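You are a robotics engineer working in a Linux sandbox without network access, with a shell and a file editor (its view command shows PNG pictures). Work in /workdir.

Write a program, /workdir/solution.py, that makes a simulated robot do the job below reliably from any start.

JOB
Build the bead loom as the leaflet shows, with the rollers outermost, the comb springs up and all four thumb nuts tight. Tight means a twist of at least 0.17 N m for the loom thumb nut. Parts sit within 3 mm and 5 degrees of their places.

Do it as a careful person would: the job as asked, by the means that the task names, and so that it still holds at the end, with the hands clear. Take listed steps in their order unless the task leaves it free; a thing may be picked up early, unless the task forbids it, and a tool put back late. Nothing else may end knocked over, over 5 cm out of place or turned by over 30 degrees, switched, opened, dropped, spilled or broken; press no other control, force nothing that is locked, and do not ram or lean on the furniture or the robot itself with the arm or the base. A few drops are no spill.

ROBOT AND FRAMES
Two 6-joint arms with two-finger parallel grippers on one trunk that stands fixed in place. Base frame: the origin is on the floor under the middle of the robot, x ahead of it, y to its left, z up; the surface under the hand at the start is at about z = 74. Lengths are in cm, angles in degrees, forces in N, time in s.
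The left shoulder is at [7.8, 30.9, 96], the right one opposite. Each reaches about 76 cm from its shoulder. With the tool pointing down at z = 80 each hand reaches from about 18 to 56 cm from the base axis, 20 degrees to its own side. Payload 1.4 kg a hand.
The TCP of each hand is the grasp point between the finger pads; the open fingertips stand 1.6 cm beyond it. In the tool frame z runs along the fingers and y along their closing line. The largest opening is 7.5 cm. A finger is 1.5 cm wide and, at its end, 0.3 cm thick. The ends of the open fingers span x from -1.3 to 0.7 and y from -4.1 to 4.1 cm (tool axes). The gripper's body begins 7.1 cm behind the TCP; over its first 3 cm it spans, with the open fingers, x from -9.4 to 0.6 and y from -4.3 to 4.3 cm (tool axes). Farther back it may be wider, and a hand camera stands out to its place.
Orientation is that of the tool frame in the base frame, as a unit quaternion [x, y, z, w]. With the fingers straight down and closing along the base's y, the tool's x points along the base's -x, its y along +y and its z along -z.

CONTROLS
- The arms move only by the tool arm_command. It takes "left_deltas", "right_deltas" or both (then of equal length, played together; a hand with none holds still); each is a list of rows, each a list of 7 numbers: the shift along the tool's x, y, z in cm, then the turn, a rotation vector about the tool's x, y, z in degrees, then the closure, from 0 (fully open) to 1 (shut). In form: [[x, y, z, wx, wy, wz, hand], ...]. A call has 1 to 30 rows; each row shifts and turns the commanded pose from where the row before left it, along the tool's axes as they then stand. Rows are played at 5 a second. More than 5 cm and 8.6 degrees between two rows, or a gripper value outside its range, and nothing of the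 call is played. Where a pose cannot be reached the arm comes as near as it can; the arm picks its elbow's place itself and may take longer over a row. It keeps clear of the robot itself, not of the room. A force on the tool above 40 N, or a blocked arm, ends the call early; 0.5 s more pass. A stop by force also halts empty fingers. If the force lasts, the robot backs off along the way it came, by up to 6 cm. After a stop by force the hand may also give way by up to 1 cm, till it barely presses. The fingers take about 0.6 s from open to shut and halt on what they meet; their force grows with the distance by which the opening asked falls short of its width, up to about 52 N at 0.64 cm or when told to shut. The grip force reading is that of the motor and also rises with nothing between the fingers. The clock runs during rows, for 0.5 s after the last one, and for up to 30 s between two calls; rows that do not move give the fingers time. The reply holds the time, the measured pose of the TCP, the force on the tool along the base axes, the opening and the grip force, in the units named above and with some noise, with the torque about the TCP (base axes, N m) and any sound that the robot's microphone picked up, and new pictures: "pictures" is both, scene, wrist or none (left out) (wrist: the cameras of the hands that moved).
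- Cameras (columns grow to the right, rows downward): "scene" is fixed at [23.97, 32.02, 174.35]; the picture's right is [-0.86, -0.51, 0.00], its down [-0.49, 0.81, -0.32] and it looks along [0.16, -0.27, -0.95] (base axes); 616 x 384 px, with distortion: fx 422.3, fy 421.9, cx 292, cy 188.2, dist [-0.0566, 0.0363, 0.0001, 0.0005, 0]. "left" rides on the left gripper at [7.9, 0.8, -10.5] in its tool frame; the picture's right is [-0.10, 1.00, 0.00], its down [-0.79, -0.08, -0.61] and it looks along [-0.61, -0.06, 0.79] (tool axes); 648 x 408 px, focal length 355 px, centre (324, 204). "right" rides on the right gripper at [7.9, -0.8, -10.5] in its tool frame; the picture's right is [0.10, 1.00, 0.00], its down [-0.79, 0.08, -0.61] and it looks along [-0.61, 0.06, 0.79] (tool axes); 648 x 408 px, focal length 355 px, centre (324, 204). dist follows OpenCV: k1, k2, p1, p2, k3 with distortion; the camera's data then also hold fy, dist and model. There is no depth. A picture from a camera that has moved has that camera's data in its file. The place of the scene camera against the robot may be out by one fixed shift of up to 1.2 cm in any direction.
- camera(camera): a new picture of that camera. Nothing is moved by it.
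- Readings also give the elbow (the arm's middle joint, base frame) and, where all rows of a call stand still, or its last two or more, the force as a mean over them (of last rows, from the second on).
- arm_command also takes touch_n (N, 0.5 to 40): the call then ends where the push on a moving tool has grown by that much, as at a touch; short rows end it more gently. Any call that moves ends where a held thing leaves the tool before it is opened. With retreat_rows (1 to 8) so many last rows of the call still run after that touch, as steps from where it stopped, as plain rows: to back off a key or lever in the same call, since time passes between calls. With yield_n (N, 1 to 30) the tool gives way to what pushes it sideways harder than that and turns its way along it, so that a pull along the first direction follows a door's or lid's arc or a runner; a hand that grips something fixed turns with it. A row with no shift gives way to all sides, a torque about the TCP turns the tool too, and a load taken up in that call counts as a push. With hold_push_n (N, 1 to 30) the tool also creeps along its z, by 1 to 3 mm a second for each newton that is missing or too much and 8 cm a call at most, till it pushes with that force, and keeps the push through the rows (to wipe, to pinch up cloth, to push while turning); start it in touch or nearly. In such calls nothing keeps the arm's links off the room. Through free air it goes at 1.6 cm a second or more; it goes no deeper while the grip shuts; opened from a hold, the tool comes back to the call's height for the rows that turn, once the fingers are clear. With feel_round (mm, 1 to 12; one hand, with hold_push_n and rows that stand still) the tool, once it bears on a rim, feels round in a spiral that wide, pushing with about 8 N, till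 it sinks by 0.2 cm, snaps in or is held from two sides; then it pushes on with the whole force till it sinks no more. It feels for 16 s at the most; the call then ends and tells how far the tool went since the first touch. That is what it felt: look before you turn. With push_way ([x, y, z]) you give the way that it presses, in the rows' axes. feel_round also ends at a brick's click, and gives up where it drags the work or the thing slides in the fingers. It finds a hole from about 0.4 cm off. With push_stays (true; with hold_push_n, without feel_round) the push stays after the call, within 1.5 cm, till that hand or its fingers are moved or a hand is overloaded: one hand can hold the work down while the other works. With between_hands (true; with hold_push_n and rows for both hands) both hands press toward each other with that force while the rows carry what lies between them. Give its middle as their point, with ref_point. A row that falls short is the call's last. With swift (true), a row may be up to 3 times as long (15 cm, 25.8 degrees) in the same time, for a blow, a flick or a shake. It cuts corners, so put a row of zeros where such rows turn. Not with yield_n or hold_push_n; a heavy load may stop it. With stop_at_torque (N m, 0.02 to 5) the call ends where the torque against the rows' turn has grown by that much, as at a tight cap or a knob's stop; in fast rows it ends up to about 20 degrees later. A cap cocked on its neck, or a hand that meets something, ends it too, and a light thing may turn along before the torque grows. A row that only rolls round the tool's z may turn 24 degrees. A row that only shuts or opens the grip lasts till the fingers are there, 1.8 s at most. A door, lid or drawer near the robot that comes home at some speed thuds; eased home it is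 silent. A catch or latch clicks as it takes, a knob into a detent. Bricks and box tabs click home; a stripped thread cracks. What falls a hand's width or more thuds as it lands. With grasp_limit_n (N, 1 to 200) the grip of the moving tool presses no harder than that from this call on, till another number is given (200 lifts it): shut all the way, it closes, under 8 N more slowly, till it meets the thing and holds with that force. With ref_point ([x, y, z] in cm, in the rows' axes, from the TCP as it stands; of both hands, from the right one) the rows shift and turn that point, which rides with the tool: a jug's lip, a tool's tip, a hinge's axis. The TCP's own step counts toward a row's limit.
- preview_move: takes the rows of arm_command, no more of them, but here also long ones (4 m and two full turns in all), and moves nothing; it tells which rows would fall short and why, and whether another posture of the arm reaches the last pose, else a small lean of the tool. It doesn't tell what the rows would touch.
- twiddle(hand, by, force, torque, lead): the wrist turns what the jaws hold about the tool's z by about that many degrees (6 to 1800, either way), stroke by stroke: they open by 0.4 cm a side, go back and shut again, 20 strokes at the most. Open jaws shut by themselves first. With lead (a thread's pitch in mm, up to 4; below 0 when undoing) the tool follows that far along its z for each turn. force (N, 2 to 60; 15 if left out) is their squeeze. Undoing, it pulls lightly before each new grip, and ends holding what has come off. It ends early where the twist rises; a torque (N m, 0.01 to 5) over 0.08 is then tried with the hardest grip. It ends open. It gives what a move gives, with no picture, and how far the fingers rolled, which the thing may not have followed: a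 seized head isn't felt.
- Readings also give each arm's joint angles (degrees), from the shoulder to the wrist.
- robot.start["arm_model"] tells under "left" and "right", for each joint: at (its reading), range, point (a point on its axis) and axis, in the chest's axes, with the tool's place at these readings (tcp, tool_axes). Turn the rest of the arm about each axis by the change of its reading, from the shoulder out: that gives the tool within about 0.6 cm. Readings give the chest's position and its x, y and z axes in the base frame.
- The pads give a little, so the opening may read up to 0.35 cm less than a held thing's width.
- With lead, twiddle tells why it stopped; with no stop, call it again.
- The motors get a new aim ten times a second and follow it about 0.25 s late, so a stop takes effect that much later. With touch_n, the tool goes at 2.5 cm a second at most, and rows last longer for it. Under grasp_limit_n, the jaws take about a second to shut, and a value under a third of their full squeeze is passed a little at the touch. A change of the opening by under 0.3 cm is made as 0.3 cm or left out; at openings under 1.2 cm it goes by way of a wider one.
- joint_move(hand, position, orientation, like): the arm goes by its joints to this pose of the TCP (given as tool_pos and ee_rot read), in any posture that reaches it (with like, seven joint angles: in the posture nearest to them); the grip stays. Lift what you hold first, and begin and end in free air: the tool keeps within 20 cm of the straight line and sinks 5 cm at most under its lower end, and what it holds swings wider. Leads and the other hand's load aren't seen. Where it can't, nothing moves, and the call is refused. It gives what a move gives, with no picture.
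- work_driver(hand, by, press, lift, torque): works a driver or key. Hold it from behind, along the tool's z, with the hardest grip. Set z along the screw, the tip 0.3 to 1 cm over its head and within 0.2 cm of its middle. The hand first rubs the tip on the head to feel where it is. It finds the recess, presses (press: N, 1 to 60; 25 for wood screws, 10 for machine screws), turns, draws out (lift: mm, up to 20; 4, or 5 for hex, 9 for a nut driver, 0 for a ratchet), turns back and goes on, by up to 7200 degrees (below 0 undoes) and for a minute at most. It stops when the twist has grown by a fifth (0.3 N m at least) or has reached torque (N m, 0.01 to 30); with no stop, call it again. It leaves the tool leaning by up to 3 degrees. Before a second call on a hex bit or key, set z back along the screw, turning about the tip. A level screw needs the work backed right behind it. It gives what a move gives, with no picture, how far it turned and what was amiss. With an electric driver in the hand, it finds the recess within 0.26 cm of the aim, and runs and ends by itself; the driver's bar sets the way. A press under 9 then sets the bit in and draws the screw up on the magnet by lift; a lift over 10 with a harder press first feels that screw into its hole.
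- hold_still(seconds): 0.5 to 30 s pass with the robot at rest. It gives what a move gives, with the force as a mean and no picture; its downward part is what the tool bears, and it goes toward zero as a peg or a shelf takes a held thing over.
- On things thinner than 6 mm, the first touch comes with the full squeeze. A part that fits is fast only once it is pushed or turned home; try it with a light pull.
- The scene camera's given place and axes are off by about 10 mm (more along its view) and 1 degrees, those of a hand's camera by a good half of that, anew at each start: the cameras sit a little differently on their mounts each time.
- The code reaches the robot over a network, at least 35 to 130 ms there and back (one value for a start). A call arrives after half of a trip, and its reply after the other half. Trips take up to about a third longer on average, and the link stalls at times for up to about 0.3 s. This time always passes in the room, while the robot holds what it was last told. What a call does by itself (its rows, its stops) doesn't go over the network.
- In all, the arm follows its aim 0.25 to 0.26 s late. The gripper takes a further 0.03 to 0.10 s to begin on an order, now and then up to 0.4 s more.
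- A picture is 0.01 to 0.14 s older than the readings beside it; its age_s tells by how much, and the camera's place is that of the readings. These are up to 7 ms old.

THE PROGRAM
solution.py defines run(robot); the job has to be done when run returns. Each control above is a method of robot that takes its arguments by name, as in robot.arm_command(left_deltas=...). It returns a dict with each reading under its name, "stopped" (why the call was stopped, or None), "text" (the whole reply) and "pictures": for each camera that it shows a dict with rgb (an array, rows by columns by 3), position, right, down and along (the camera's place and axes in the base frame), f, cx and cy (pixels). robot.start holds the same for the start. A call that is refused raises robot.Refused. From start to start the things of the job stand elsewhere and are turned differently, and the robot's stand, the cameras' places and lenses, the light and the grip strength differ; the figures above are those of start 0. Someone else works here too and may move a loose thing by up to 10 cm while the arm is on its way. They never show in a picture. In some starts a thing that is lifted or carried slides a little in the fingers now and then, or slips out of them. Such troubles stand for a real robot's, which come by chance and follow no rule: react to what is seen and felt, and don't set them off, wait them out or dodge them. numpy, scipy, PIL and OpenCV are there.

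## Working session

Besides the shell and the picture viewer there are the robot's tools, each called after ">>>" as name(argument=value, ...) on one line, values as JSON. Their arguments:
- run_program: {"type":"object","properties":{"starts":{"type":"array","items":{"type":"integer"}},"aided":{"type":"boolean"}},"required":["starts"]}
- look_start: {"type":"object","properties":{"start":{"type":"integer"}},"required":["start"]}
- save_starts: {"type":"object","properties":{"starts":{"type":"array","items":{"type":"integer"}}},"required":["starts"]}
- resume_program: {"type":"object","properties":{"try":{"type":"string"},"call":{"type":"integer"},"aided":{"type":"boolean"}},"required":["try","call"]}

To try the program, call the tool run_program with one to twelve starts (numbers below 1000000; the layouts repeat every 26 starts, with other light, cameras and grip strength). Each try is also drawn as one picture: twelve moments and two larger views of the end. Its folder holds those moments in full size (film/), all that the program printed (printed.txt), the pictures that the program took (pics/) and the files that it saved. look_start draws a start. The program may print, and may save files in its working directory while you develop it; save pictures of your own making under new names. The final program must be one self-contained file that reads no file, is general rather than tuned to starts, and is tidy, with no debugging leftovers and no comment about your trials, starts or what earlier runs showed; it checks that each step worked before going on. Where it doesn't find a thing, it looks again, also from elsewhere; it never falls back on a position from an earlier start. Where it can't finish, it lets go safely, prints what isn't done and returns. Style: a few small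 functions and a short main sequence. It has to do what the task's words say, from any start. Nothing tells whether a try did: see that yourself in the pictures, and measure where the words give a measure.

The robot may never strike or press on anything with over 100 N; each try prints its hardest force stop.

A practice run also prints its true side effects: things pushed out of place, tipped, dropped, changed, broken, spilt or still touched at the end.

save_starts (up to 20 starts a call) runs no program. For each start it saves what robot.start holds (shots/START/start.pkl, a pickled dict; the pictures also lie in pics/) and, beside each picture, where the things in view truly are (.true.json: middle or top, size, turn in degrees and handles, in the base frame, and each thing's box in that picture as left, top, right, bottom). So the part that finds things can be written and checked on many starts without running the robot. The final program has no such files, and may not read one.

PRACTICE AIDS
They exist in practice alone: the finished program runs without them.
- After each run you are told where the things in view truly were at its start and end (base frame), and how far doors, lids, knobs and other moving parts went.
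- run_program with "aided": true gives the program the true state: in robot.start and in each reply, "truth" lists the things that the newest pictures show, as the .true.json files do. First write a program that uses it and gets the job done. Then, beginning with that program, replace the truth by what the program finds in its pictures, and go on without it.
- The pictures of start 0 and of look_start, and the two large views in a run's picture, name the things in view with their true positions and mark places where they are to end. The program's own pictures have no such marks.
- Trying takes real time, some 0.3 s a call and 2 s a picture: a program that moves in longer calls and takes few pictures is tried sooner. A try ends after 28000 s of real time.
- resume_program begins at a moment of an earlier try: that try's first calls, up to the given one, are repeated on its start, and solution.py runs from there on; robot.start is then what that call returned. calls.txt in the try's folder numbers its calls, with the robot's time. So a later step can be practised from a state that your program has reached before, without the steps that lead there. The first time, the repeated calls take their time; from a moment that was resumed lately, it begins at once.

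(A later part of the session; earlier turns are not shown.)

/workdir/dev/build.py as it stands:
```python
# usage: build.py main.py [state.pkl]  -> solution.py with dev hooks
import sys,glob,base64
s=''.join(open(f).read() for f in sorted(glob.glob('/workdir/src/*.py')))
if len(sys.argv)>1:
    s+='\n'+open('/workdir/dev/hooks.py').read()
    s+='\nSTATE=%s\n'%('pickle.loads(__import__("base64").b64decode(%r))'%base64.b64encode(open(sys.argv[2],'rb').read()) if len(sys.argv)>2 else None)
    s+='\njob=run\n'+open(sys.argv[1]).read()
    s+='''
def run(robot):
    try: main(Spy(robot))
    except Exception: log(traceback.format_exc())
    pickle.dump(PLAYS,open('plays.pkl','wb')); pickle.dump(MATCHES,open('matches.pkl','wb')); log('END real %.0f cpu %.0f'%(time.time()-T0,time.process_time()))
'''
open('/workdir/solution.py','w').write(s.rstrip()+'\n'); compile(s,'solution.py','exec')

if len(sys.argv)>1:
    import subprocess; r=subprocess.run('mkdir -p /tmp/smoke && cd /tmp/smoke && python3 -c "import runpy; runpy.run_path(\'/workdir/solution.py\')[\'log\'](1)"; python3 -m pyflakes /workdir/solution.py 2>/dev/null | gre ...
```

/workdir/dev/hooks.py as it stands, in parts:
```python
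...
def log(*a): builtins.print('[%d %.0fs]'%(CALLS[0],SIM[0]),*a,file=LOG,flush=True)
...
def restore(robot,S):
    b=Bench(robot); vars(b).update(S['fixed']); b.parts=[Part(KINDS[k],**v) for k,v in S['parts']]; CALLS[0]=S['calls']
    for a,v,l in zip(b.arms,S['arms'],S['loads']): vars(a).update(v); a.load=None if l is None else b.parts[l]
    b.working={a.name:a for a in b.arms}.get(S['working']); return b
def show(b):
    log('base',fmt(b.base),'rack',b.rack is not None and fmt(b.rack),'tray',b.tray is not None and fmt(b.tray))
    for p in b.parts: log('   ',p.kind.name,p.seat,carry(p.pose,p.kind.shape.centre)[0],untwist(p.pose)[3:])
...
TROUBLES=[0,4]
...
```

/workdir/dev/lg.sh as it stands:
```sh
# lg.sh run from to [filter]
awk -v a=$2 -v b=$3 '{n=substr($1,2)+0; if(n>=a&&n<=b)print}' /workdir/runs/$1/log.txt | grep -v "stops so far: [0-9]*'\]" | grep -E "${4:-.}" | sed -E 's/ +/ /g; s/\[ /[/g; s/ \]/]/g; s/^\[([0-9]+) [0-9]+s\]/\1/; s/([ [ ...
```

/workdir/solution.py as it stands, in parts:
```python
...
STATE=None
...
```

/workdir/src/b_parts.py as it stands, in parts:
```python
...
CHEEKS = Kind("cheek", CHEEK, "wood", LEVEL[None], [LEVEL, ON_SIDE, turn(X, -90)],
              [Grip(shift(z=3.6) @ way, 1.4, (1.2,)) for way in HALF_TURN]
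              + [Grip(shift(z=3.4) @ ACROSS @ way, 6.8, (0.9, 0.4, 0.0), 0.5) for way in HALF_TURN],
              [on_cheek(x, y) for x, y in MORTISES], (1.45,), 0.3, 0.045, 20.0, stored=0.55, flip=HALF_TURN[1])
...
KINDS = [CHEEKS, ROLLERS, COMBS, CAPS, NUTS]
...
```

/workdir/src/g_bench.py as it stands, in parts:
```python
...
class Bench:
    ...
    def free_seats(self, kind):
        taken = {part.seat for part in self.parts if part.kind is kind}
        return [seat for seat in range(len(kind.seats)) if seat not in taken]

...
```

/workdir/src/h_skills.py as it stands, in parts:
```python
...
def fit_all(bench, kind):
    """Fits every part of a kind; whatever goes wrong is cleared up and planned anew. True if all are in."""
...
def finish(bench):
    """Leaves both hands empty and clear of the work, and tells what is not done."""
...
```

```bash
cd /workdir && cat src/g_bench.py
```

```text
# ---------------------------------------------------------------- what lies on the bench

LYING = [(0.5, 0.5, 0.12, 0.8, 0.8, 6.0), (1.2, 1.2, 0.7, 4.0, 4.0, 10.0)]
FLAT, LEANING = (0.6, 0.6, 0.1, 0.8, 0.8, 8), (0.6, 0.6, 0.5, 18, 18, 10)
CALIBRATION_VIEWS = [  # place on the base, then yaw from the arm's heading, pitch, roll and distance
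    (0, 2, 0, 15, 0, 34), (0, 9, 55, 5, 0, 27), (0, 10, -60, 8, 0, 25), (2, -8, 0, 40, 0, 27),
    (0, -6, -35, 28, 15, 29), (-1, 11, 10, -3, -15, 24), (0, 3, 40, 30, -12, 24), (0, 11, -15, 25, 20, 23)]
SURVEY_VIEWS = [  # place relative to the base, on the arm's own side, and yaw from the arm's heading
    (-2, 31, 0), (11, 26, 0), (13, 8, 0), (-4, 42, -30), (-11, 12, -35), (7, 38, 25), (13, 15, -45),
    (-9, 28, 50), (-6, 52, 0), (13, 0, 35), (0, 22, -60), (-11, 0, 0), (4, 44, -50), (15, 22, 45)]


def viewpoint(arm, target, yaw, pitch, roll, distance, bodies):
    """A reachable pose, near the one asked for, whose camera sees the target just clear of the fingertips."""
    heading = np.degrees(np.arctan2(*(np.array(target) - spot(arm.shoulder))[1::-1]))
    yaws, pitches, distances = np.meshgrid(np.arange(-60, 61, 15), np.arange(-30, 41, 5), np.arange(-3, 16, 3))
    change = ((yaws / 30) ** 2 + (pitches / 12) ** 2 + (distances / 6) ** 2).ravel()
    sight = spot(arm.mount) + (distance + distances.reshape(-1, 1)) * [-0.43, 0, 0.9]
    poses = shift(*target) @ pointing(heading + yaw + yaws.ravel(), pitch + pitches.ravel(), roll) @ shift(*-sight.T)
    angles = arm.angles_for(poses)
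    usable = np.flatnonzero((joint_room(angles) > 3) & (angles[:, 2] < 135))
    for index in usable[change[usable].argsort()]:
        cloud = carry(poses[index:index + 1], arm.points())
        if cloud[..., Z].min() > TABLE + 10 and clearance(cloud, bodies, 3.0)[0] > 2.9:
            return poses[index]
    return None


def patches(mask, least):
    """The pixels of each connected patch of a mask, the largest first."""
    closed = cv2.morphologyEx(mask.astype(np.uint8), cv2.MORPH_CLOSE, np.ones((5, 5)))
    count, labels = cv2.connectedComponents(cv2.morphologyEx(closed, cv2.MORPH_OPEN, np.ones((3, 3))))
    found = [np.argwhere(labels == label)[:, ::-1] for label in np.flatnonzero(np.bincount(labels.ravel()) >= least) if label]
    return sorted(found, key=len, reverse=True)


def find_on_patch(view, shape, colour, pixels, rests, height, bodies, spread=FLAT):
    """The best match of a body to a coloured patch, over its ways to lie on a top of that height."""
    best, mask = Match(LEVEL), view.blurred(colour, 1)
    unknown = view.cover([*view.hand, *bodies]) & ~view.masks[colour]
    mask = np.where(unknown, 0.5, mask).astype(np.float32)
    for rank, rest in enumerate(rests):
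        middle = carry(rest, shape.centre)[0]
        places = view.on_plane(pixels[RANDOM.integers(len(pixels), size=(1500, 2))].mean(1), height + middle[Z])
        poses = shift(places[:, X], places[:, Y], height) @ turn(Z, RANDOM.uniform(0, 360, 1500)) @ shift(*-middle[:2]) @ rest
        fill = sample(mask, view.project(carry(poses, shape.core))).mean(1)
        for pose in poses[np.argsort(-fill)[:4]]:
            match = view.locate(shape, colour, pose, spread, bodies)
            if match.score > best.score + 0.05 * (rank > 0):
                best = match
            if best.edges > 0.85 and best.colour > 0.85 and shape is not CHEEK:
                break
    return best


class Bench:
    """The two arms, and what they know of the things on the table."""

    def __init__(self, robot):
        self.robot, self.arms = robot, [Arm(robot, "left"), Arm(robot, "right")]
        self.base = self.room = self.rack = self.tray = None
        self.parts, self.working, self.lost_at, self.troubles = [], None, None, 0

    def loose(self, kind):
        return [part for part in self.parts if part.kind is kind and part.seat is None]

    def free_seats(self, kind):
        taken = {part.seat for part in self.parts if part.kind is kind}
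        return [seat for seat in range(len(kind.seats)) if seat not in taken]

    def slack_nuts(self):
        return [part for part in self.parts if part.kind is NUTS and part.seat is not None and not part.tight]

    def bodies(self, *without):
        fixed = [(ROBOT_STAND, LEVEL), (ROOM, self.room), (BASE, self.base), (RACK, self.rack), (TRAY, self.tray)]
        parts = [part.body for part in self.parts if part not in without and part.held is None]
        return [(shape, pose) for shape, pose in fixed if pose is not None] + parts

    def forget(self, part):
        self.parts.remove(part)
        self.lost_at = np.r_[spot(part.pose)[:2], TABLE]

    def over_base(self, point, margin=0):
        return (abs(carry(inv(self.base), point)[0, :2]) < BASE.corners.max(0)[:2] + margin).all()

    def free_places(self, part, rests):
        """Poses in which a part could be set down, on the base or before it, clear of all else."""
        tops = [(0, y, BASE_TOP) for y in (-4, 4)] + [(-11.5, y, 0) for y in (-6, 6)]
        shape, poses = part.kind.shape, []
        for (x, y, z), yaw, rest in itertools.product(tops, range(0, 360, 30), rests):
            pose = self.base @ shift(x, y, z) @ turn(Z, yaw) @ shift(*-carry(rest, shape.centre)[0, :2]) @ rest
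            if any(np.allclose(part.kind.nearest_alike(pose, other), other) for other in poses if norm(spot(pose - other)) < 0.01):
                continue
            cloud = carry(pose, np.vstack([shape.corners, shape.edges[::3, :3]]))
            others = [body for body in self.bodies(part) if z == 0 or body[0] is not BASE]
            on_top = abs(carry(inv(self.base), cloud)[:, X] - x).max() < (5.5 if z else 4)
            if on_top and clearance(cloud[None], others, 1.5)[0] > 1.2:
                poses.append(pose)
        return poses

    def arm_near(self, pose):
        return min(self.arms, key=lambda arm: norm(spot(pose) - spot(arm.shoulder)))

    def use(self, arm):
        """Makes this the working arm, and gets the other out of its way."""
        if self.working is not arm:
            if self.working is not None:
                self.park(self.working)
            self.working = arm

    def park(self, arm):
        arm.travel(arm.pose_at(FOLDED * [arm.side, 1, 1, 1, 1, 1]), self.bodies())

    def view_from(self, arm, target, yaw=0, pitch=10, roll=0, distance=33):
        pose = viewpoint(arm, target, yaw, pitch, roll, distance, self.bodies())
        if pose is None:
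            return None
        self.use(arm)
        try:
            arm.travel(pose, self.bodies())
        except OutOfReach:
            return None
        return arm.look()

    def find_base(self, arm):
        """Looks over the middle of the table till the base shows, and fits the camera to the fingers there."""
        for x, y, yaw in [(43, 7, 0), (43, 7, 25), (40, 14, 0), (46, 0, 0), (43, 7, -25)]:
            target = (x, y, TABLE) if self.base is None else spot(self.base)
            view = self.view_from(arm, target, yaw * arm.side + 20 * arm.side, 15, 0, 42)
            if view is None:
                continue
            arm.set_gap(2.6)
            narrow, gap = arm.look(), arm.gap
            arm.set_gap(OPEN)
            share, mount = fit_camera_mount([view, narrow], [arm.gap, gap], arm.mount)
            if share < 0.6:
                continue
            arm.mount = mount
            view = arm.look()
            matches = [find_on_patch(view, BASE, "wood", pixels, [LEVEL], TABLE, [], (1.5, 1.5, 1.5, 3, 3, 4))
                       for pixels in patches(view.masks["wood"], 6000)[:2]]
            match = max(matches, key=lambda m: m.score, default=Match(LEVEL))
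            if match.edges > 0.75 and match.seen > 100 and match.colour > 0.7:
                pose = match.pose @ HALF_TURN[int(match.pose[X, X] < 0)]
                return view, pose
        raise Trouble("the base is not to be seen")

    def calibrate(self, arm):
        """Learns the arm's errors from pictures of the base, taken from all round."""
        view, pose = self.find_base(arm)
        if self.base is None:
            self.base = self.room = level(pose, TABLE)
        sightings = []

        def note(view, match):
            spread = inv(match.information + np.eye(6) * 0.01) * 0.12 + np.diag(np.repeat([0.04, 0.07], 3) ** 2)
            sightings.append((arm.angles, inv(view.eye) @ match.pose @ shift(*BASE.centre), np.linalg.cholesky(inv(spread)).T))
            angles, seen, weights = map(np.array, zip(*sightings))

            def misses(errors):
                expected = inv(arm.pose_at(angles, errors) @ arm.mount) @ self.base @ shift(*BASE.centre)
                return (weights @ untwist(inv(seen) @ expected)[..., None]).ravel()
            fit = least_squares(lambda e: np.r_[np.arcsinh(misses(e) / 3) * 3, e / DOUBT], arm.errors)
            arm.errors = fit.x

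        note(view, view.locate(BASE, "wood", pose, (1, 1, 1, 2, 2, 2), axes=pose))
        for extra, (x, y, yaw, pitch, roll, distance) in itertools.product((0, 20), CALIBRATION_VIEWS):
            if len(sightings) > len(CALIBRATION_VIEWS):
                break
            target = spot(self.base @ shift(x, y * arm.side, BASE_TOP))
            view = self.view_from(arm, target, (yaw + extra) * arm.side, pitch, roll * arm.side, distance)
            doubt = max(0.3, 2.0 / len(sightings))
            match = view and view.locate(BASE, "wood", self.base, np.repeat([doubt, 1.5 * doubt], 3), axes=self.base)
            if match and match.edges > 0.88 and match.seen > 60:
                note(view, match)
        if len(sightings) < 5:
            raise Trouble("the base shows too badly to calibrate by")

    def on_table(self, point):
        x, y, z = carry(inv(self.room), point)[0]
        return -17.5 < x < 26 and x + abs(y) < 63 and abs(y) < 68 and -1 < z < 8

    def missing(self):
        return [kind for kind in KINDS if sum(part.kind is kind for part in self.parts) < len(kind.seats)]

    def locate_part(self, view, part, *spreads):
        """Fits a part near its known pose, and notes where it is. If there is doubt, it is also tried the other way round."""
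        kind, bodies = part.kind, self.bodies(part)
        match = view.locate_within(kind.shape, kind.colour, part.pose, spreads, bodies)
        if match.good and np.isfinite(part.proof):
            flipped = view.locate(kind.shape, kind.colour, match.pose @ kind.flip, spreads[0], bodies)
            part.proof += match.closeness - flipped.closeness
            if part.proof < 0:
                part.proof, match = -part.proof, flipped
        if match.good:
            part.pose = kind.nearest_alike(match.pose, part.pose)
        return match

    def loom(self):
        """The base with its cheeks as one shape, and the bodies of all other parts that lie somewhere."""
        cheeks = [part for part in self.parts if part.kind is CHEEKS and part.seat is not None]
        others = [part.body for part in self.parts if part.held is None and part not in cheeks]
        return loom_shape(tuple(part.seat for part in cheeks)), others

    def move_base(self, pose):
        """Notes where the base is, and moves all that is on it to match."""
        moved = level(pose, TABLE)
        for part in self.parts:
            if part.held is None and self.over_base(spot(part.pose)):
                part.pose = moved @ inv(self.base) @ part.pose
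        self.base = moved

    def locate_loom(self, view, *hiding):
        """The pose of the base with its cheeks as this picture shows it."""
        loom, others = self.loom()
        for spread in [(0.3, 0.3, 0.3, 0.5, 0.5, 1.0), (1.5, 1.5, 0.3, 0.5, 0.5, 4), (5, 5, 0.3, 0.5, 0.5, 12)]:
            match = view.locate(loom, "wood", self.base, spread, [*others, *hiding], axes=self.base)
            if match.good and match.edges > 0.55 + 0.05 * spread[0]:
                self.move_base(match.pose)
                return match.pose
        raise Trouble("the loom is not where it was")

    def find_loom(self):
        """Looks at the whole loom from above, from one side after another, till it shows."""
        for yaw in (0, 35, -35, 60, -60):
            if view := self.view_from(self.working, spot(self.base), yaw, 15, 0, 38):
                with contextlib.suppress(Trouble):
                    return self.locate_loom(view)
                for pixels in patches(view.masks["wood"], 4000)[:1]:
                    match = find_on_patch(view, self.loom()[0], "wood", pixels, [LEVEL], TABLE, [], (2, 2, 0.3, 0.5, 0.5, 6))
                    if match.good and match.edges > 0.65:
                        self.move_base(max(match.pose @ HALF_TURN, key=lambda pose: pose[:3, X] @ self.base[:3, X]))
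        raise Trouble("the loom is not to be seen")

    def find_holder(self, view, shape, colour, side):
        """The rack or the tray, on its side of the base."""
        pixels = np.argwhere(cv2.morphologyEx(view.masks["brown"].astype(np.uint8), cv2.MORPH_OPEN, np.ones((3, 3))))[:, ::-1]
        x, y, _ = carry(inv(self.room), view.on_plane(pixels, TABLE + 1.5)).T
        pixels = pixels[(abs(x) < 16) & (y * side > 18) & (y * side < 50)]
        if len(pixels) < 1200:
            return None
        spread, pitch = (1.0, 1.0, 0.05, 0.2, 0.2, 5), RACK_SLOTS[1, Y, 3] - RACK_SLOTS[0, Y, 3]
        first = find_on_patch(view, shape, colour, pixels, [LEVEL], TABLE, self.bodies(), spread)
        others = [view.locate(shape, colour, first.pose @ shift(y=step), spread, self.bodies()) for step in (-pitch, pitch)]
        match = max(first, *others, key=lambda match: match.score)
        whole = view.shows(carry(match.pose, shape.core), []).mean() > 0.85
        return match.pose if whole and match.edges > (0.5 if shape is TRAY else 0.3) and match.seen > 60 else None

    def note_holders(self, view):
        if self.tray is None:
            self.tray = self.find_holder(view, TRAY, "brown", -1)
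        if self.rack is None and (rack := self.find_holder(view, FULL_RACK, "any wood", 1)) is not None:
            cheeks = [Part(CHEEKS, rack @ slot, proof=0.0) for slot in RACK_SLOTS]
            self.rack, self.parts = rack, self.parts + cheeks
            for _ in range(2):
                matches = [self.locate_part(view, cheek, (0.4, 0.4, 0.1, 0.3, 0.3, 2)) for cheek in cheeks]
                self.rack = shift(*np.mean([spot(cheek.pose) for cheek in cheeks] - spot(self.rack @ RACK_SLOTS), 0)) @ self.rack
            if not all(match.good for match in matches) or np.mean([match.edges for match in matches]) < 0.8:
                self.rack, self.parts = None, self.parts[:-4]

    def tops_at(self, view, pixel):
        """The heights of the things on which a part seen at that pixel may lie."""
        caps = [part.body for part in self.parts if part.kind is CAPS and part.seat is not None]
        for shape, pose in [body for body in self.bodies() if body[0] in (BASE, RACK, TRAY)] + caps:
            top = carry(pose, shape.pieces[0])[:, Z].max()
            if shape.distances(carry(inv(pose), view.on_plane(pixel, top + 0.7)))[0, 0] < 1.2:
                yield top

    def find_part(self, view, kind, pixels, least_share, astray):
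        """A part on a coloured patch, if the picture shows that share of it. One that has gone astray may lean."""
        middle, best = pixels.mean(0)[None], Match(LEVEL)
        if not self.on_table(view.on_plane(middle, TABLE + 1)):
            return None
        for spread in [FLAT] + [LEANING] * astray:
            if best.edges < 0.75:
                margin = 0.08 * best.good
                for top in sorted({TABLE, TABLE + kind.stored, *self.tops_at(view, middle)}):
                    match = find_on_patch(view, kind.shape, kind.colour, pixels, kind.rests, top, self.bodies(), spread)
                    if match.good and match.score > best.score + margin and self.is_new(kind, match.pose):
                        best = match
        if best.edges < 0.8 * least_share or view.shows(carry(best.pose, kind.shape.core), []).mean() < least_share:
            return None
        return Part(kind, best.pose, proof=0.0 if kind is CHEEKS or astray and kind.flip is not None else np.inf)

    def note_parts(self, view, least_share, astray):
        """Adds the parts that were not known, and returns them."""
        count = len(self.parts)
        for kind in self.missing():
            if kind is CHEEKS and self.rack is None:
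                continue
            known = [part.body for part in self.parts if part.kind is kind] + [(BASE, self.base)] * (kind is CHEEKS)
            found = patches(view.masks[kind.colour] & ~view.cover(known, 5), 120)[:8]
            while found and kind in self.missing():
                pixels = found.pop(0)
                if part := self.find_part(view, kind, pixels, least_share, astray):
                    self.parts.append(part)
                    rest = pixels[~view.cover([part.body], 5)[pixels[:, 1], pixels[:, 0]]]
                    found += [rest] * (len(rest) > 150)
        return self.parts[count:]

    def is_new(self, kind, pose):
        core = carry(pose, kind.shape.core)
        inside = [(shape.distances(carry(inv(other), core)).min(1) < 0).mean() for shape, other in self.bodies() if shape is not TRAY]
        return self.on_table(spot(pose)[None]) and max(inside) < 0.3

    def survey(self):
        """Looks over the table, from one place after another, till every part is known."""
        near, self.lost_at = self.lost_at, None
        views = [(arm, spot(self.room @ shift(x, y * arm.side)), yaw * arm.side)
                 for group in (SURVEY_VIEWS[:3], SURVEY_VIEWS[3:]) for arm in self.arms[::-1] for x, y, yaw in group]
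        if astray := near is not None:
            views.sort(key=lambda view: norm(view[1] - near))
            views = [(self.working, near, yaw) for yaw in (0, 40, -40)] + views
        for count, (arm, target, yaw) in enumerate(views * 2):
            if self.missing() and (view := self.view_from(arm, target, yaw)):
                found = self.note_parts(view, 0.85 if count < len(views) else 0.5, astray)
                self.note_holders(view)
                for part in found * astray:
                    self.confirm(part)
        self.tell_ends()

    def confirm(self, part):
        """Finds a stray part anew from close by. If it does not show again, it was a mistake."""
        self.parts.remove(part)
        for yaw in RANDOM.permutation([-60, -30, 0, 30, 60])[:3]:
            view = self.view_from(self.arm_near(part.pose), spot(part.pose), yaw, 10, 0, 25)
            if view and self.note_parts(view, 0.6, True):
                return

    def tell_ends(self):
        """Looks at the loose parts till it is clear of each which way round it is."""
        for yaw in (0, 25, -25, 50, -50):
            doubtful = [part for part in self.parts if part.seat is None and part.proof < 0.15]
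            if doubtful and (view := self.view_from(self.arm_near(doubtful[0].pose), spot(doubtful[0].pose), yaw, 20, 0, 28)):
                for part in doubtful:
                    self.locate_part(view, part, LYING[0])
```

```bash
cd /workdir && cat src/h_skills.py
```

```text
# ---------------------------------------------------------------- taking and putting

IN_HAND = [(0.04, 0.03, 0.04, 0.4, 0.3, 0.4), (0.2, 0.05, 0.2, 0.7, 0.7, 0.7), (0.3, 0.05, 0.3, 1, 4, 1), (1, 0.1, 1, 2, 18, 2)]
ON_LOOM = [(0.08, 0.08, 0.5, 2.0, 2.0, 2.0), (0.5, 0.5, 0.8, 6.0, 6.0, 8.0)]
LIGHT_GRIP, FULL_GRIP = 25, 200
MOST_TROUBLES = 12          # in a row, before the job is given up
SNUG, FREE, TIGHT = 0.1, 0.16, 0.33     # N m: the rise that ends a stroke, and what the wrist reads at a free and at a tight nut
STUD_TIP = 0.58             # how far above its seat a nut lies on the tip of its stud
AIMS = [  # along the line of sight, and across
    (0, 0), (0.12, 0), (-0.12, 0), (0, 0), (0.24, 0), (-0.24, 0), (0, 0.08), (0, -0.08), (0.36, 0), (-0.36, 0)]


def locate_load(arm, view, spreads=IN_HAND):
    """Finds anew how the hand holds its part."""
    part = arm.load
    if arm.gap < part.width - 0.6:
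        raise Trouble(f"the {part.kind.name} has slipped out")
    match = view.locate_within(part.kind.shape, part.kind.colour, arm.tool @ part.held, spreads, axes=arm.tool)
    if match.good:
        part.held = inv(arm.tool) @ match.pose
    part.pose = arm.tool @ part.held


def take(bench, transfer):
    """Picks up the part, correcting the way down by what the hand's camera shows."""
    arm, part, kind = transfer.arm, transfer.part, transfer.part.kind
    hold, gap = inv(part.pose) @ transfer.pick, transfer.gap
    entry = carry(part.pose, kind.shape.core)[:, Z].max() + 0.15 - carry(transfer.pick, hand_points(gap))[:, Z].min()
    margin = min((gap - transfer.width) / 2, MARGIN)

    def sight():
        planned = part.pose
        if not bench.locate_part(arm.look(), part, *LYING).good:
            bench.forget(part)
            raise Trouble(f"the {kind.name} is not where it was")
        change = untwist(inv(planned) @ part.pose)
        if norm(change[:3]) > 1.5 or norm(change[3:]) > 10:
            raise Trouble(f"the {kind.name} lies otherwise than it seemed")
        return part.pose @ hold

    bench.use(arm)
    arm.set_gap(gap)
    arm.travel(raised(transfer.pick, HOVER), bench.bodies())
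    arm.glide(raised(sight(), entry + 0.6), 0.5)
    pick = sight()
    arm.settle(raised(pick, entry), FINGERTIPS, margin / 3, 0.4, 6, gently=arm.angles[2] < STRETCHED)
    if margin < 0.5:
        arm.sink(1.0)
    arm.glide(pick, 0.4)
    arm.settle(pick, FINGERTIPS, 0.17, tries=7, gently=True)
    miss = arm.misses(pick, FINGERTIPS)[0]
    if norm(miss[:2]) > 0.55 or miss[Z] < -0.45:
        raise Trouble(f"the fingers do not get round the {kind.name}")
    arm.set_gap(0, grasp_limit_n=FULL_GRIP)
    if not -0.5 < arm.gap - transfer.width < 0.25:
        raise Trouble(f"the fingers missed the {kind.name}")
    held = inv(arm.tool) @ pick @ transfer.held
    arm.load, part.width, part.held = part, arm.gap, shift(y=-carry(held, kind.shape.centre)[0, Y]) @ held
    arm.glide(shift(z=2.5) @ arm.tool, 0.5)
    locate_load(arm, arm.look(), IN_HAND[1:])


def height_over(arm, goal):
    return (arm.tool @ arm.load.held)[Z, 3] - goal[Z, 3]


def foot_of(arm):
    """The lowest point of the load's middle line, in the tool's frame."""
    part = arm.load
    pose = arm.tool @ part.held
    return carry(inv(arm.tool), np.r_[spot(pose)[:2], carry(pose, part.kind.shape.corners)[:, Z].min()])[0]


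def lower(arm, goal, entry, push, floor=-1.0):
    """From just above its entry, lowers the load till it is at the floor or goes no further under that push."""
    foot, force = foot_of(arm), 2
    arm.sink(height_over(arm, goal) - entry + 0.35)
    while force <= push and (height := height_over(arm, goal)) > floor + 0.15:
        inside = height + FLEX * force < entry - 0.2
        if inside:
            arm.press(shift(z=max(height - 0.6, floor, -0.3)) @ goal @ inv(arm.load.held), force, foot)
        elif force < 10:
            arm.bear(force, foot)
        force += 6 if height_over(arm, goal) > height - 0.12 else 0


def sight_seat(bench, arm, seat):
    """Finds the load in the hand and the loom in a new picture. Returns the load's pose in that seat."""
    view = arm.look()
    locate_load(arm, view)
    return arm.load.kind.nearest_alike(bench.locate_loom(view, arm.load.body) @ seat, arm.load.pose)


def is_fast(bench, arm):
    """Tries the nut in the hand with a light pull: it is fast if the cap under it comes along."""
    nut = arm.load
    cap = min((part for part in bench.parts if part.kind is CAPS), key=lambda part: norm(spot(part.pose) - spot(nut.pose)))

    def heights():
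        match = arm.look().locate(CAP, CAPS.colour, cap.pose, (0.05, 0.05, 0.5, 1, 1, 1), [(NUT, arm.tool @ nut.held)])
        return np.array([match.pose[Z, 3], (arm.tool @ nut.held)[Z, 3]])

    before = heights()
    for _ in range(4):
        if (rise := (arm.tool @ nut.held)[Z, 3] - before[1]) < 0.3:
            arm.sink(rise - 0.45)
    cap_rise, nut_rise = heights() - before
    return cap_rise > 0.4 * nut_rise or nut_rise < 0.2


def start_thread(bench, arm):
    """Gives a nut that rests on its stud a first turn. If it has not caught, it is turned back and lifted."""
    start = arm.tool
    arm.screw(spot(start @ arm.load.held), np.arange(5, FIRST_TURN + 1, 5), stop_at_torque=SNUG)
    if is_fast(bench, arm):
        arm.sink(0.4)
        arm.bear(6, foot_of(arm))
        return True
    arm.glide(shift(z=0.5) @ start)
    return False


def insert(bench, arm, seat):
    """Brings the load down into its seat on the loom; where it sticks, it is lifted and aimed a little differently."""
    part, kind = arm.load, arm.load.kind
    sight = functools.partial(sight_seat, bench, arm, seat)

    def enter(entry, floor):
        goal = sight()
        for along, across in AIMS:
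            x, y = unit(spot(goal)[:2] - spot(arm.tool @ arm.mount)[:2])
            aim = shift(along * x - across * y, along * y + across * x, entry)
            for within in kind.within * np.linspace(1, 2, 7):
                if arm.settle(aim @ goal @ inv(part.held), foot_of(arm), within, 0.4, 8) == 0:
                    break
                goal = sight()
            lower(arm, goal, entry, kind.push, floor)
            low_enough = max(kind.drop + 0.25 * (height_over(arm, goal) < 0.15), floor + 0.3)
            goal = sight()
            if start_thread(bench, arm) if kind is NUTS else height_over(arm, goal) < low_enough:
                return
            arm.sink(height_over(arm, goal) - entry - 0.55)
            goal = sight()
        raise Trouble(f"the {kind.name} does not go into its place")

    goal = bench.base @ seat
    for _ in range(3):
        arm.travel(shift(z=min(kind.entries[0] + 2, HOVER)) @ goal @ inv(part.held), bench.bodies())
        goal = sight()
        if norm(spot(goal)[:2] - spot(part.pose)[:2]) < 1.2:
            break
    arm.glide(shift(z=kind.entries[0] + 0.55) @ goal @ inv(part.held), 0.4)
    for entry, following in zip(kind.entries, [*kind.entries[1:], -1.4]):
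        enter(entry, following + 0.4)


def let_go(arm):
    """Opens the fingers a little and draws the hand off."""
    part = arm.load
    arm.set_gap(approach_gap(part.width))
    part.pose, part.held, arm.load = arm.tool @ part.held, None, None
    arm.glide(raised(arm.tool, 3.0), 0.5)


def set_down(bench, arm, pose):
    """Sets the load down on a free top."""
    part = arm.load
    arm.travel(shift(z=2.0) @ pose @ inv(part.held), bench.bodies())
    locate_load(arm, arm.look())
    arm.glide(shift(z=0.8) @ pose @ inv(part.held), 0.4)
    arm.settle(pose @ inv(part.held), foot_of(arm), 0.2, 0.6, 4, gently=True)
    lower(arm, pose, 0.5, 2)
    let_go(arm)
    arm.rise()
    if rocks(pose):
        bench.forget(part)


def lay_down(bench):
    """The last resort for a load that has no proper place: it is lowered onto the mat before the base."""
    arm = bench.working
    lowest = carry(arm.tool, arm.points())[:, Z].min()
    place = spot(bench.base @ shift(-11.5, 0, 3))
    arm.travel(shift(*place - np.r_[spot(arm.tool)[:2], lowest]) @ arm.tool, bench.bodies())
    arm.sink(2.8)
    let_go(arm)


def seat_error(bench, part, seat):
    """How far, as shift and turn, the part is from that seat, as seen from the side."""
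    for yaw in (0, 40, -40, 70, -70):
        view = bench.view_from(bench.working, spot(bench.base @ part.kind.seats[seat]), yaw, 22, 0, 25)
        if view:
            goal = part.pose = bench.locate_loom(view) @ part.kind.seats[seat]
            if bench.locate_part(view, part, *ON_LOOM).edges > 0.7 and part.proof > 0.05:
                return untwist(inv(goal) @ part.pose)
    bench.forget(part)
    raise Trouble(f"the {part.kind.name} is not in its place")


def release(bench, arm, seat):
    """Lets go of the load in that seat, and checks by the camera that it stays there."""
    part = arm.load
    let_go(arm)
    part.proof = 0.0 if part.kind is CHEEKS else np.inf
    error = seat_error(bench, part, seat)
    if norm(error[:2]) > 0.25 or abs(error[Z]) > part.kind.proud or norm(error[3:]) > 4:
        raise Trouble(f"the {part.kind.name} does not sit right")
    part.seat, part.pose, bench.troubles = seat, bench.base @ part.kind.seats[seat], 0


def put(bench, transfer):
    """Fits the held part in its seat."""
    insert(bench, transfer.arm, inv(bench.base) @ transfer.goal)
    release(bench, transfer.arm, transfer.seat)


def twist_home(arm, point):
    """Turns a snug nut on in small, growing steps. True once it resists firmly, False if it proves to run free."""
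    twists, step = [], 2.5
    for firm in np.linspace(TIGHT, 0.8 * TIGHT, 12):
        twists.append(np.nan_to_num(arm.screw(point, np.array([0.5, 1]) * step)))
        step += 0.6 * (twists[-1] < TIGHT)
        if len(twists) > 2 and max(twists[-3:]) < FREE:
            return False
        if len(twists) > 2 and np.median(twists[-3:]) > firm:
            return True
    return False


def swing_back(arm, holds):
    """Takes the open fingers back over the top of the nut, to the first hold of the stroke."""
    reached = norm(untwist(inv(arm.tool) @ holds)[:, 3:], axis=1).argmin()
    back = np.r_[reached, reached, np.arange(reached, 0, -2), 0, 0, 0, 0, 0]
    lifts = np.r_[0.7, np.full(len(back) - 4, 1.4), 0.9, 0.4, 0]
    arm.follow(arm.angles_for(shift(z=lifts) @ holds[back]), swift=True)


def tighten(bench, nut):
    """Runs a nut down its stud in strokes with a light grip, and makes it tight with the full grip."""
    arm, holds = plan_stroke(bench, nut)
    gap, snug = approach_gap(NUTS.widths[0]), False

    def sight():
        view = arm.look()
        seat = bench.locate_loom(view) @ NUTS.seats[nut.seat]
        nut.pose = seat @ shift(z=np.clip(nut.pose[Z, 3] - seat[Z, 3], 0, STUD_TIP))
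        if not bench.locate_part(view, nut, ON_LOOM[0]).good:
            raise Trouble("the thumb nut does not show on its stud")
        height = np.clip(nut.pose[Z, 3] - seat[Z, 3], 0, STUD_TIP)
        return seat @ shift(z=height), height

    bench.use(arm)
    arm.set_gap(gap)
    arm.travel(raised(bench.base @ NUTS.seats[nut.seat] @ holds[0], 2.5), bench.bodies())
    arm.glide(sight()[0] @ holds[0], 0.4)
    for _ in range(int(10 * 360 / STROKE_STEP / len(holds)) + 3):
        place, height = sight()
        arm.settle(place @ holds[0], FINGERTIPS, 0.15, tries=4)
        arm.set_gap(0, grasp_limit_n=FULL_GRIP if snug else LIGHT_GRIP)
        if abs(arm.gap - NUTS.widths[0]) > 0.5:
            raise Trouble("the fingers missed the thumb nut")
        if snug:
            nut.tight, snug = twist_home(arm, spot(place)) and height < 0.3, False
        else:
            snug = not arm.screw(spot(place), np.arange(2, len(holds), 2) * STROKE_STEP, stop_at_torque=SNUG, swift=True) < 1.1 * SNUG
        arm.set_gap(gap)
        if nut.tight:
            arm.glide(raised(arm.tool, 2.0), 0.5)
            bench.troubles = 0
            return
        swing_back(arm, place @ holds)
    raise Trouble("the thumb nut does not get tight")


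def seat_under(bench, kind, pose):
    """The free seat into which a part in that pose has found its way, if any."""
    for seat in bench.free_seats(kind):
        miss = spot(pose) - spot(bench.base @ kind.seats[seat])
        if norm(miss[:2]) < 0.4 and miss[Z] < kind.entries[-1] - 0.25:
            return seat
    return None


def recover(bench):
    """After trouble: leaves the working hand empty and up, and finds again what has gone astray."""
    arm = bench.working
    part = arm.load
    arm.resync()
    if part is None:
        arm.set_gap(approach_gap(arm.gap) if arm.closure == 1 else arm.gap)
    elif (seat := seat_under(bench, part.kind, arm.tool @ part.held)) is not None:
        release(bench, arm, seat)
    elif arm.gap < part.width - 0.6:
        part.pose, arm.load = arm.tool @ part.held, None
        bench.forget(part)
    arm.rise()
    bench.find_loom()
    if arm.load:
        set_down(bench, arm, plan_set_down(bench, arm))
    for nut in bench.slack_nuts():
        seat_error(bench, nut, nut.seat)


def fit_one(bench, kind):
    """Moves a loose part to its seat, or to where it can be held better."""
    if bench.lost_at is not None or not bench.loose(kind):
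        bench.survey()
        bench.troubles += 3 * (not bench.loose(kind))
    transfer = plan_next(bench, kind)
    take(bench, transfer)
    if transfer.seat is None:
        set_down(bench, transfer.arm, transfer.goal)
    else:
        put(bench, transfer)


def fit_all(bench, kind):
    """Fits every part of a kind; whatever goes wrong is cleared up and planned anew. True if all are in."""
    troubled = False
    for arm in bench.arms:
        arm.setbacks.clear()
    for _ in range(40):
        if bench.troubles > MOST_TROUBLES:
            break
        try:
            if troubled:
                recover(bench)
            troubled = False
            if bench.slack_nuts():
                tighten(bench, bench.slack_nuts()[0])
            elif bench.free_seats(kind):
                fit_one(bench, kind)
            else:
                return True
        except (Trouble, bench.robot.Refused) as trouble:
            print(f"{kind.name}: {trouble}")
            bench.working.setbacks.append(bench.working.tool)
            troubled, bench.troubles = True, bench.troubles + 1
    return False


# ---------------------------------------------------------------- the job

def get_ready(bench):
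    """Calibrates both arms and looks over the table. True if that has worked."""
    steps = [functools.partial(bench.park, bench.arms[1])]
    steps += [functools.partial(bench.calibrate, arm) for arm in bench.arms] + [bench.survey]
    for _ in range(4):
        try:
            for arm in bench.arms:
                arm.resync()
            while steps:
                steps[0]()
                steps.pop(0)
            return True
        except (Trouble, bench.robot.Refused) as trouble:
            print(f"getting ready: {trouble}")
    return False


def finish(bench):
    """Leaves both hands empty and clear of the work, and tells what is not done."""
    for arm in bench.arms:
        for step in [recover] * 2 + [lay_down]:
            with contextlib.suppress(Trouble, bench.robot.Refused):
                if arm.load:
                    step(bench)
        with contextlib.suppress(Trouble, bench.robot.Refused):
            if arm is bench.working:
                arm.set_gap(approach_gap(arm.gap) if arm.closure == 1 else arm.gap)
                bench.park(arm)
    undone = [f"{len(bench.free_seats(kind))} x {kind.name} not fitted" for kind in KINDS if bench.free_seats(kind)]
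    undone += ["a thumb nut is not tight"] * len(bench.slack_nuts())
    print("Not done: " + ", ".join(undone) if undone else "The loom is built.")


def run(robot):
    bench = Bench(robot)
    if get_ready(bench):
        for kind in KINDS:
            if not fit_all(bench, kind):
                break
    finish(bench)
```

```bash
cd /workdir && ls runs/025_start73/*.pkl | grep state | tr '\n' ' '; W=150 bash dev/lg.sh 025_start73 330 380 | tail -30; ls dev; cat dev/m8.py
```

```text
runs/025_start73/state0069.pkl runs/025_start73/state0082.pkl runs/025_start73/state0118.pkl runs/025_start73/state0132.pkl runs/025_start73/state0153.pkl runs/025_start73/state0166.pkl runs/025_start73/state0195.pkl runs/025_start73/state0207.pkl runs/025_start73/state0237.pkl runs/025_start73/state0249.pkl runs/025_start73/state0273.pkl runs/025_start73/state0290.pkl runs/025_start73/state0311.pkl runs/025_start73/state0323.pkl runs/025_start73/state0349.pkl runs/025_start73/state0360.pkl runs/025_start73/state0362.pkl runs/025_start73/state0368.pkl runs/025_start73/state0373.pkl runs/025_start73/state0378.pkl runs/025_start73/state0383.pkl runs/025_start73/state0388.pkl runs/025_start73/state0393.pkl runs/025_start73/state0398.pkl runs/025_start73/state0403.pkl runs/025_start73/state0408.pkl runs/025_start73/state0413.pkl runs/025_start73/state0418.pkl 362 TROUBLE in set_down stopped in row 10 (right hand): the held thing left the tool; the commanded pose is now the measured one
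362 PRINT comb bar: stopped in row 10 (right hand): the held thing left the tool; the commanded pose is now the measured one
362 CHECKPOINT trouble real 950 cpu 56
362 RECOVER
366 v95 FRAME n360 e0.94 c0.98 at [39.76 5.71 74.07] d [.05 -.04 .07] [.07 .11 -.09]
368 v96 patch COMB 2107 n102 e0.78 c1.00 [49.17 -41.33 74.59 72.13 -64.61 -64.59]
368 v96 patch COMB 2107 n111 e0.63 c1.00 [48.67 -41.21 75.33 72.1 -64.6 -64.66]
368 PLAN_NEXT
368 PLAN_REGRIP
368 TROUBLE in plan_regrip no way to bring a comb bar to its place
368 TROUBLE in plan_next no way to bring a comb bar to its place
368 PRINT comb bar: no way to bring a comb bar to its place
368 CHECKPOINT trouble real 967 cpu 59
368 RECOVER
373 v97 FRAME n383 e0.97 c0.98 at [39.83 5.67 74.08] d [.07 -.04 .08] [.12 .12 -.1]
373 PLAN_NEXT
373 PLAN_REGRIP
373 TROUBLE in plan_regrip no way to bring a comb bar to its place
373 TROUBLE in plan_next no way to bring a comb bar to its place
373 PRINT comb bar: no way to bring a comb bar to its place
373 CHECKPOINT trouble real 980 cpu 61
373 RECOVER
378 v98 FRAME n382 e0.96 c0.98 at [39.72 5.76 74.07] d [-.11 .09 .07] [.09 .11 .21]
378 PLAN_NEXT
378 PLAN_REGRIP
378 TROUBLE in plan_regrip no way to bring a comb bar to its place
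378 TROUBLE in plan_next no way to bring a comb bar to its place
378 PRINT comb bar: no way to bring a comb bar to its place
378 CHECKPOINT trouble real 989 cpu 62
378 RECOVER
arm1.py
bd.py
build.py
bund.py
bund2.py
cal1.pkl
cal1.py
cal2.py
cal3.py
cal4.py
cal5.py
cmp1.py
dims.py
dry.py
dryall.sh
fing1.py
fing2.py
geo1.pkl
geo1.py
geo2.py
grid.py
hooks.py
inhand.py
ins.py
kickfit.py
kin.py
lagplot.py
lay.py
lg.sh
lib.py
lib0.py
low.py
m1.py
m10.py
m2.py
m3.py
m4.py
m5.py
m6.py
m7.py
m8.py
m9.py
map.py
mock.py
mont.py
nh.py
nl.sh
nutfit.py
nutov.py
odd.py
pf.py
pl.py
plot.py
pp.py
ps2.py
ps3.py
pst.py
replay.py
simset.py
sj.py
sl.py
sst.py
stiff.py
sub.py
surv.py
sv.py
tab.py
tau.py
tk.py
tr.sh
tw.py
vis0.py
def main(robot):
    h=int(round(robot.start['left_tool_pos'][0]*100)); seat=h%4; TROUBLES[1]=3; MAXCALLS[0]=380
    Bench.free_seats=lambda b,kind:[s for s in [seat] if kind in (CHEEKS,CAPS,NUTS) and s not in {p.seat for p in b.parts if p.kind is kind}]
    job(robot)
```

```bash
cd /workdir && cat > dev/m11.py <<'E'
def main(robot):
    b=restore(robot,STATE); TROUBLES[1]=8; MAXCALLS[0]=CALLS[0]+500
    for p in b.parts:
        if p.kind is not CHEEKS: p.proof=np.inf
    b.troubles=0
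    show(b)
    kind=next(k for k in KINDS if b.free_seats(k))
    log('done',fit_all(b,kind)); show(b); finish(b)
E
python3 dev/build.py dev/m11.py runs/025_start73/state0368.pkl; sleep 420; cat /tmp/dryall.txt
```

```text
(no output)
```

>>> resume_program(try="025_start73", call=368)

```text
start 73: the program ran to its end; ended at 1754 s after 501 calls; force stops 0; side effects: none; picture: runs/026_start73/film.png
truly, at the start (base frame, cm): loom base middle [40.2, 7.1, 75.1], turned -90.0 degrees; loom cheek middle [39.0, 33.2, 78.5], turned -62.0 degrees; saddle cap middle [54.8, 23.3, 74.7], turned -88.0 degrees; loom cheek middle [43.8, 35.8, 78.5], turned 118.0 degrees; saddle cap middle [57.0, 15.8, 74.7], turned -126.0 degrees; loom cheek middle [48.7, 38.3, 78.5], turned -62.0 degrees; saddle cap middle [58.7, -22.8, 74.7], turned -76.0 degrees; loom cheek middle [53.6, 40.9, 78.5], turned -62.0 degrees; saddle cap middle [53.7, -7.9, 74.7], turned -90.0 degrees; warp roller middle [26.9, -35.5, 75.2], turned 17.0 degrees; comb bar middle [35.2, -26.9, 75.9], turned -90.0 degrees; warp roller middle [35.2, -22.1, 75.9], turned -90.0 degrees; comb bar middle [50.1, -36.0, 75.2], turned 56.0 degrees; loom thumb nut middle [51.8, -26.7, 74.7], turned 66.0 degrees; loom thumb nut middle [25.3, -12.0, 74.7], turned -154.0 degrees; loom thumb nut middle [54.8, -15.8, 74.7], turned -144.0 degrees
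truly, at the end (base frame, cm): loom base middle [40.2, 7.1, 75.1], turned -90.0 degrees; loom cheek middle [44.7, -5.4, 78.7], turned -90.0 degrees; saddle cap middle [54.8, 23.3, 74.7], turned -88.0 degrees; loom cheek middle [44.7, 19.6, 78.7], turned 90.0 degrees; saddle cap middle [57.0, 15.8, 74.7], turned -126.0 degrees; loom cheek middle [35.7, -5.4, 78.7], turned -90.0 degrees; saddle cap middle [58.7, -22.8, 74.7], turned -76.0 degrees; loom cheek middle [35.7, 19.6, 78.7], turned 90.0 degrees; saddle cap middle [53.7, -7.9, 74.7], turned -90.0 degrees; warp roller middle [40.2, -7.4, 79.2], turned 90.0 degrees; comb bar middle [40.2, -3.4, 80.8], turned -90.0 degrees; warp roller middle [40.1, 21.6, 79.2], turned -90.0 degrees; comb bar middle [40.6, 2.2, 76.8], turned -98.0 degrees; loom thumb nut middle [51.8, -26.7, 74.7], turned 66.0 degrees; loom thumb nut middle [25.3, -12.0, 74.7], turned -154.0 degrees; loom thumb nut middle [54.8, -15.8, 74.7], turned -144.0 degrees
```

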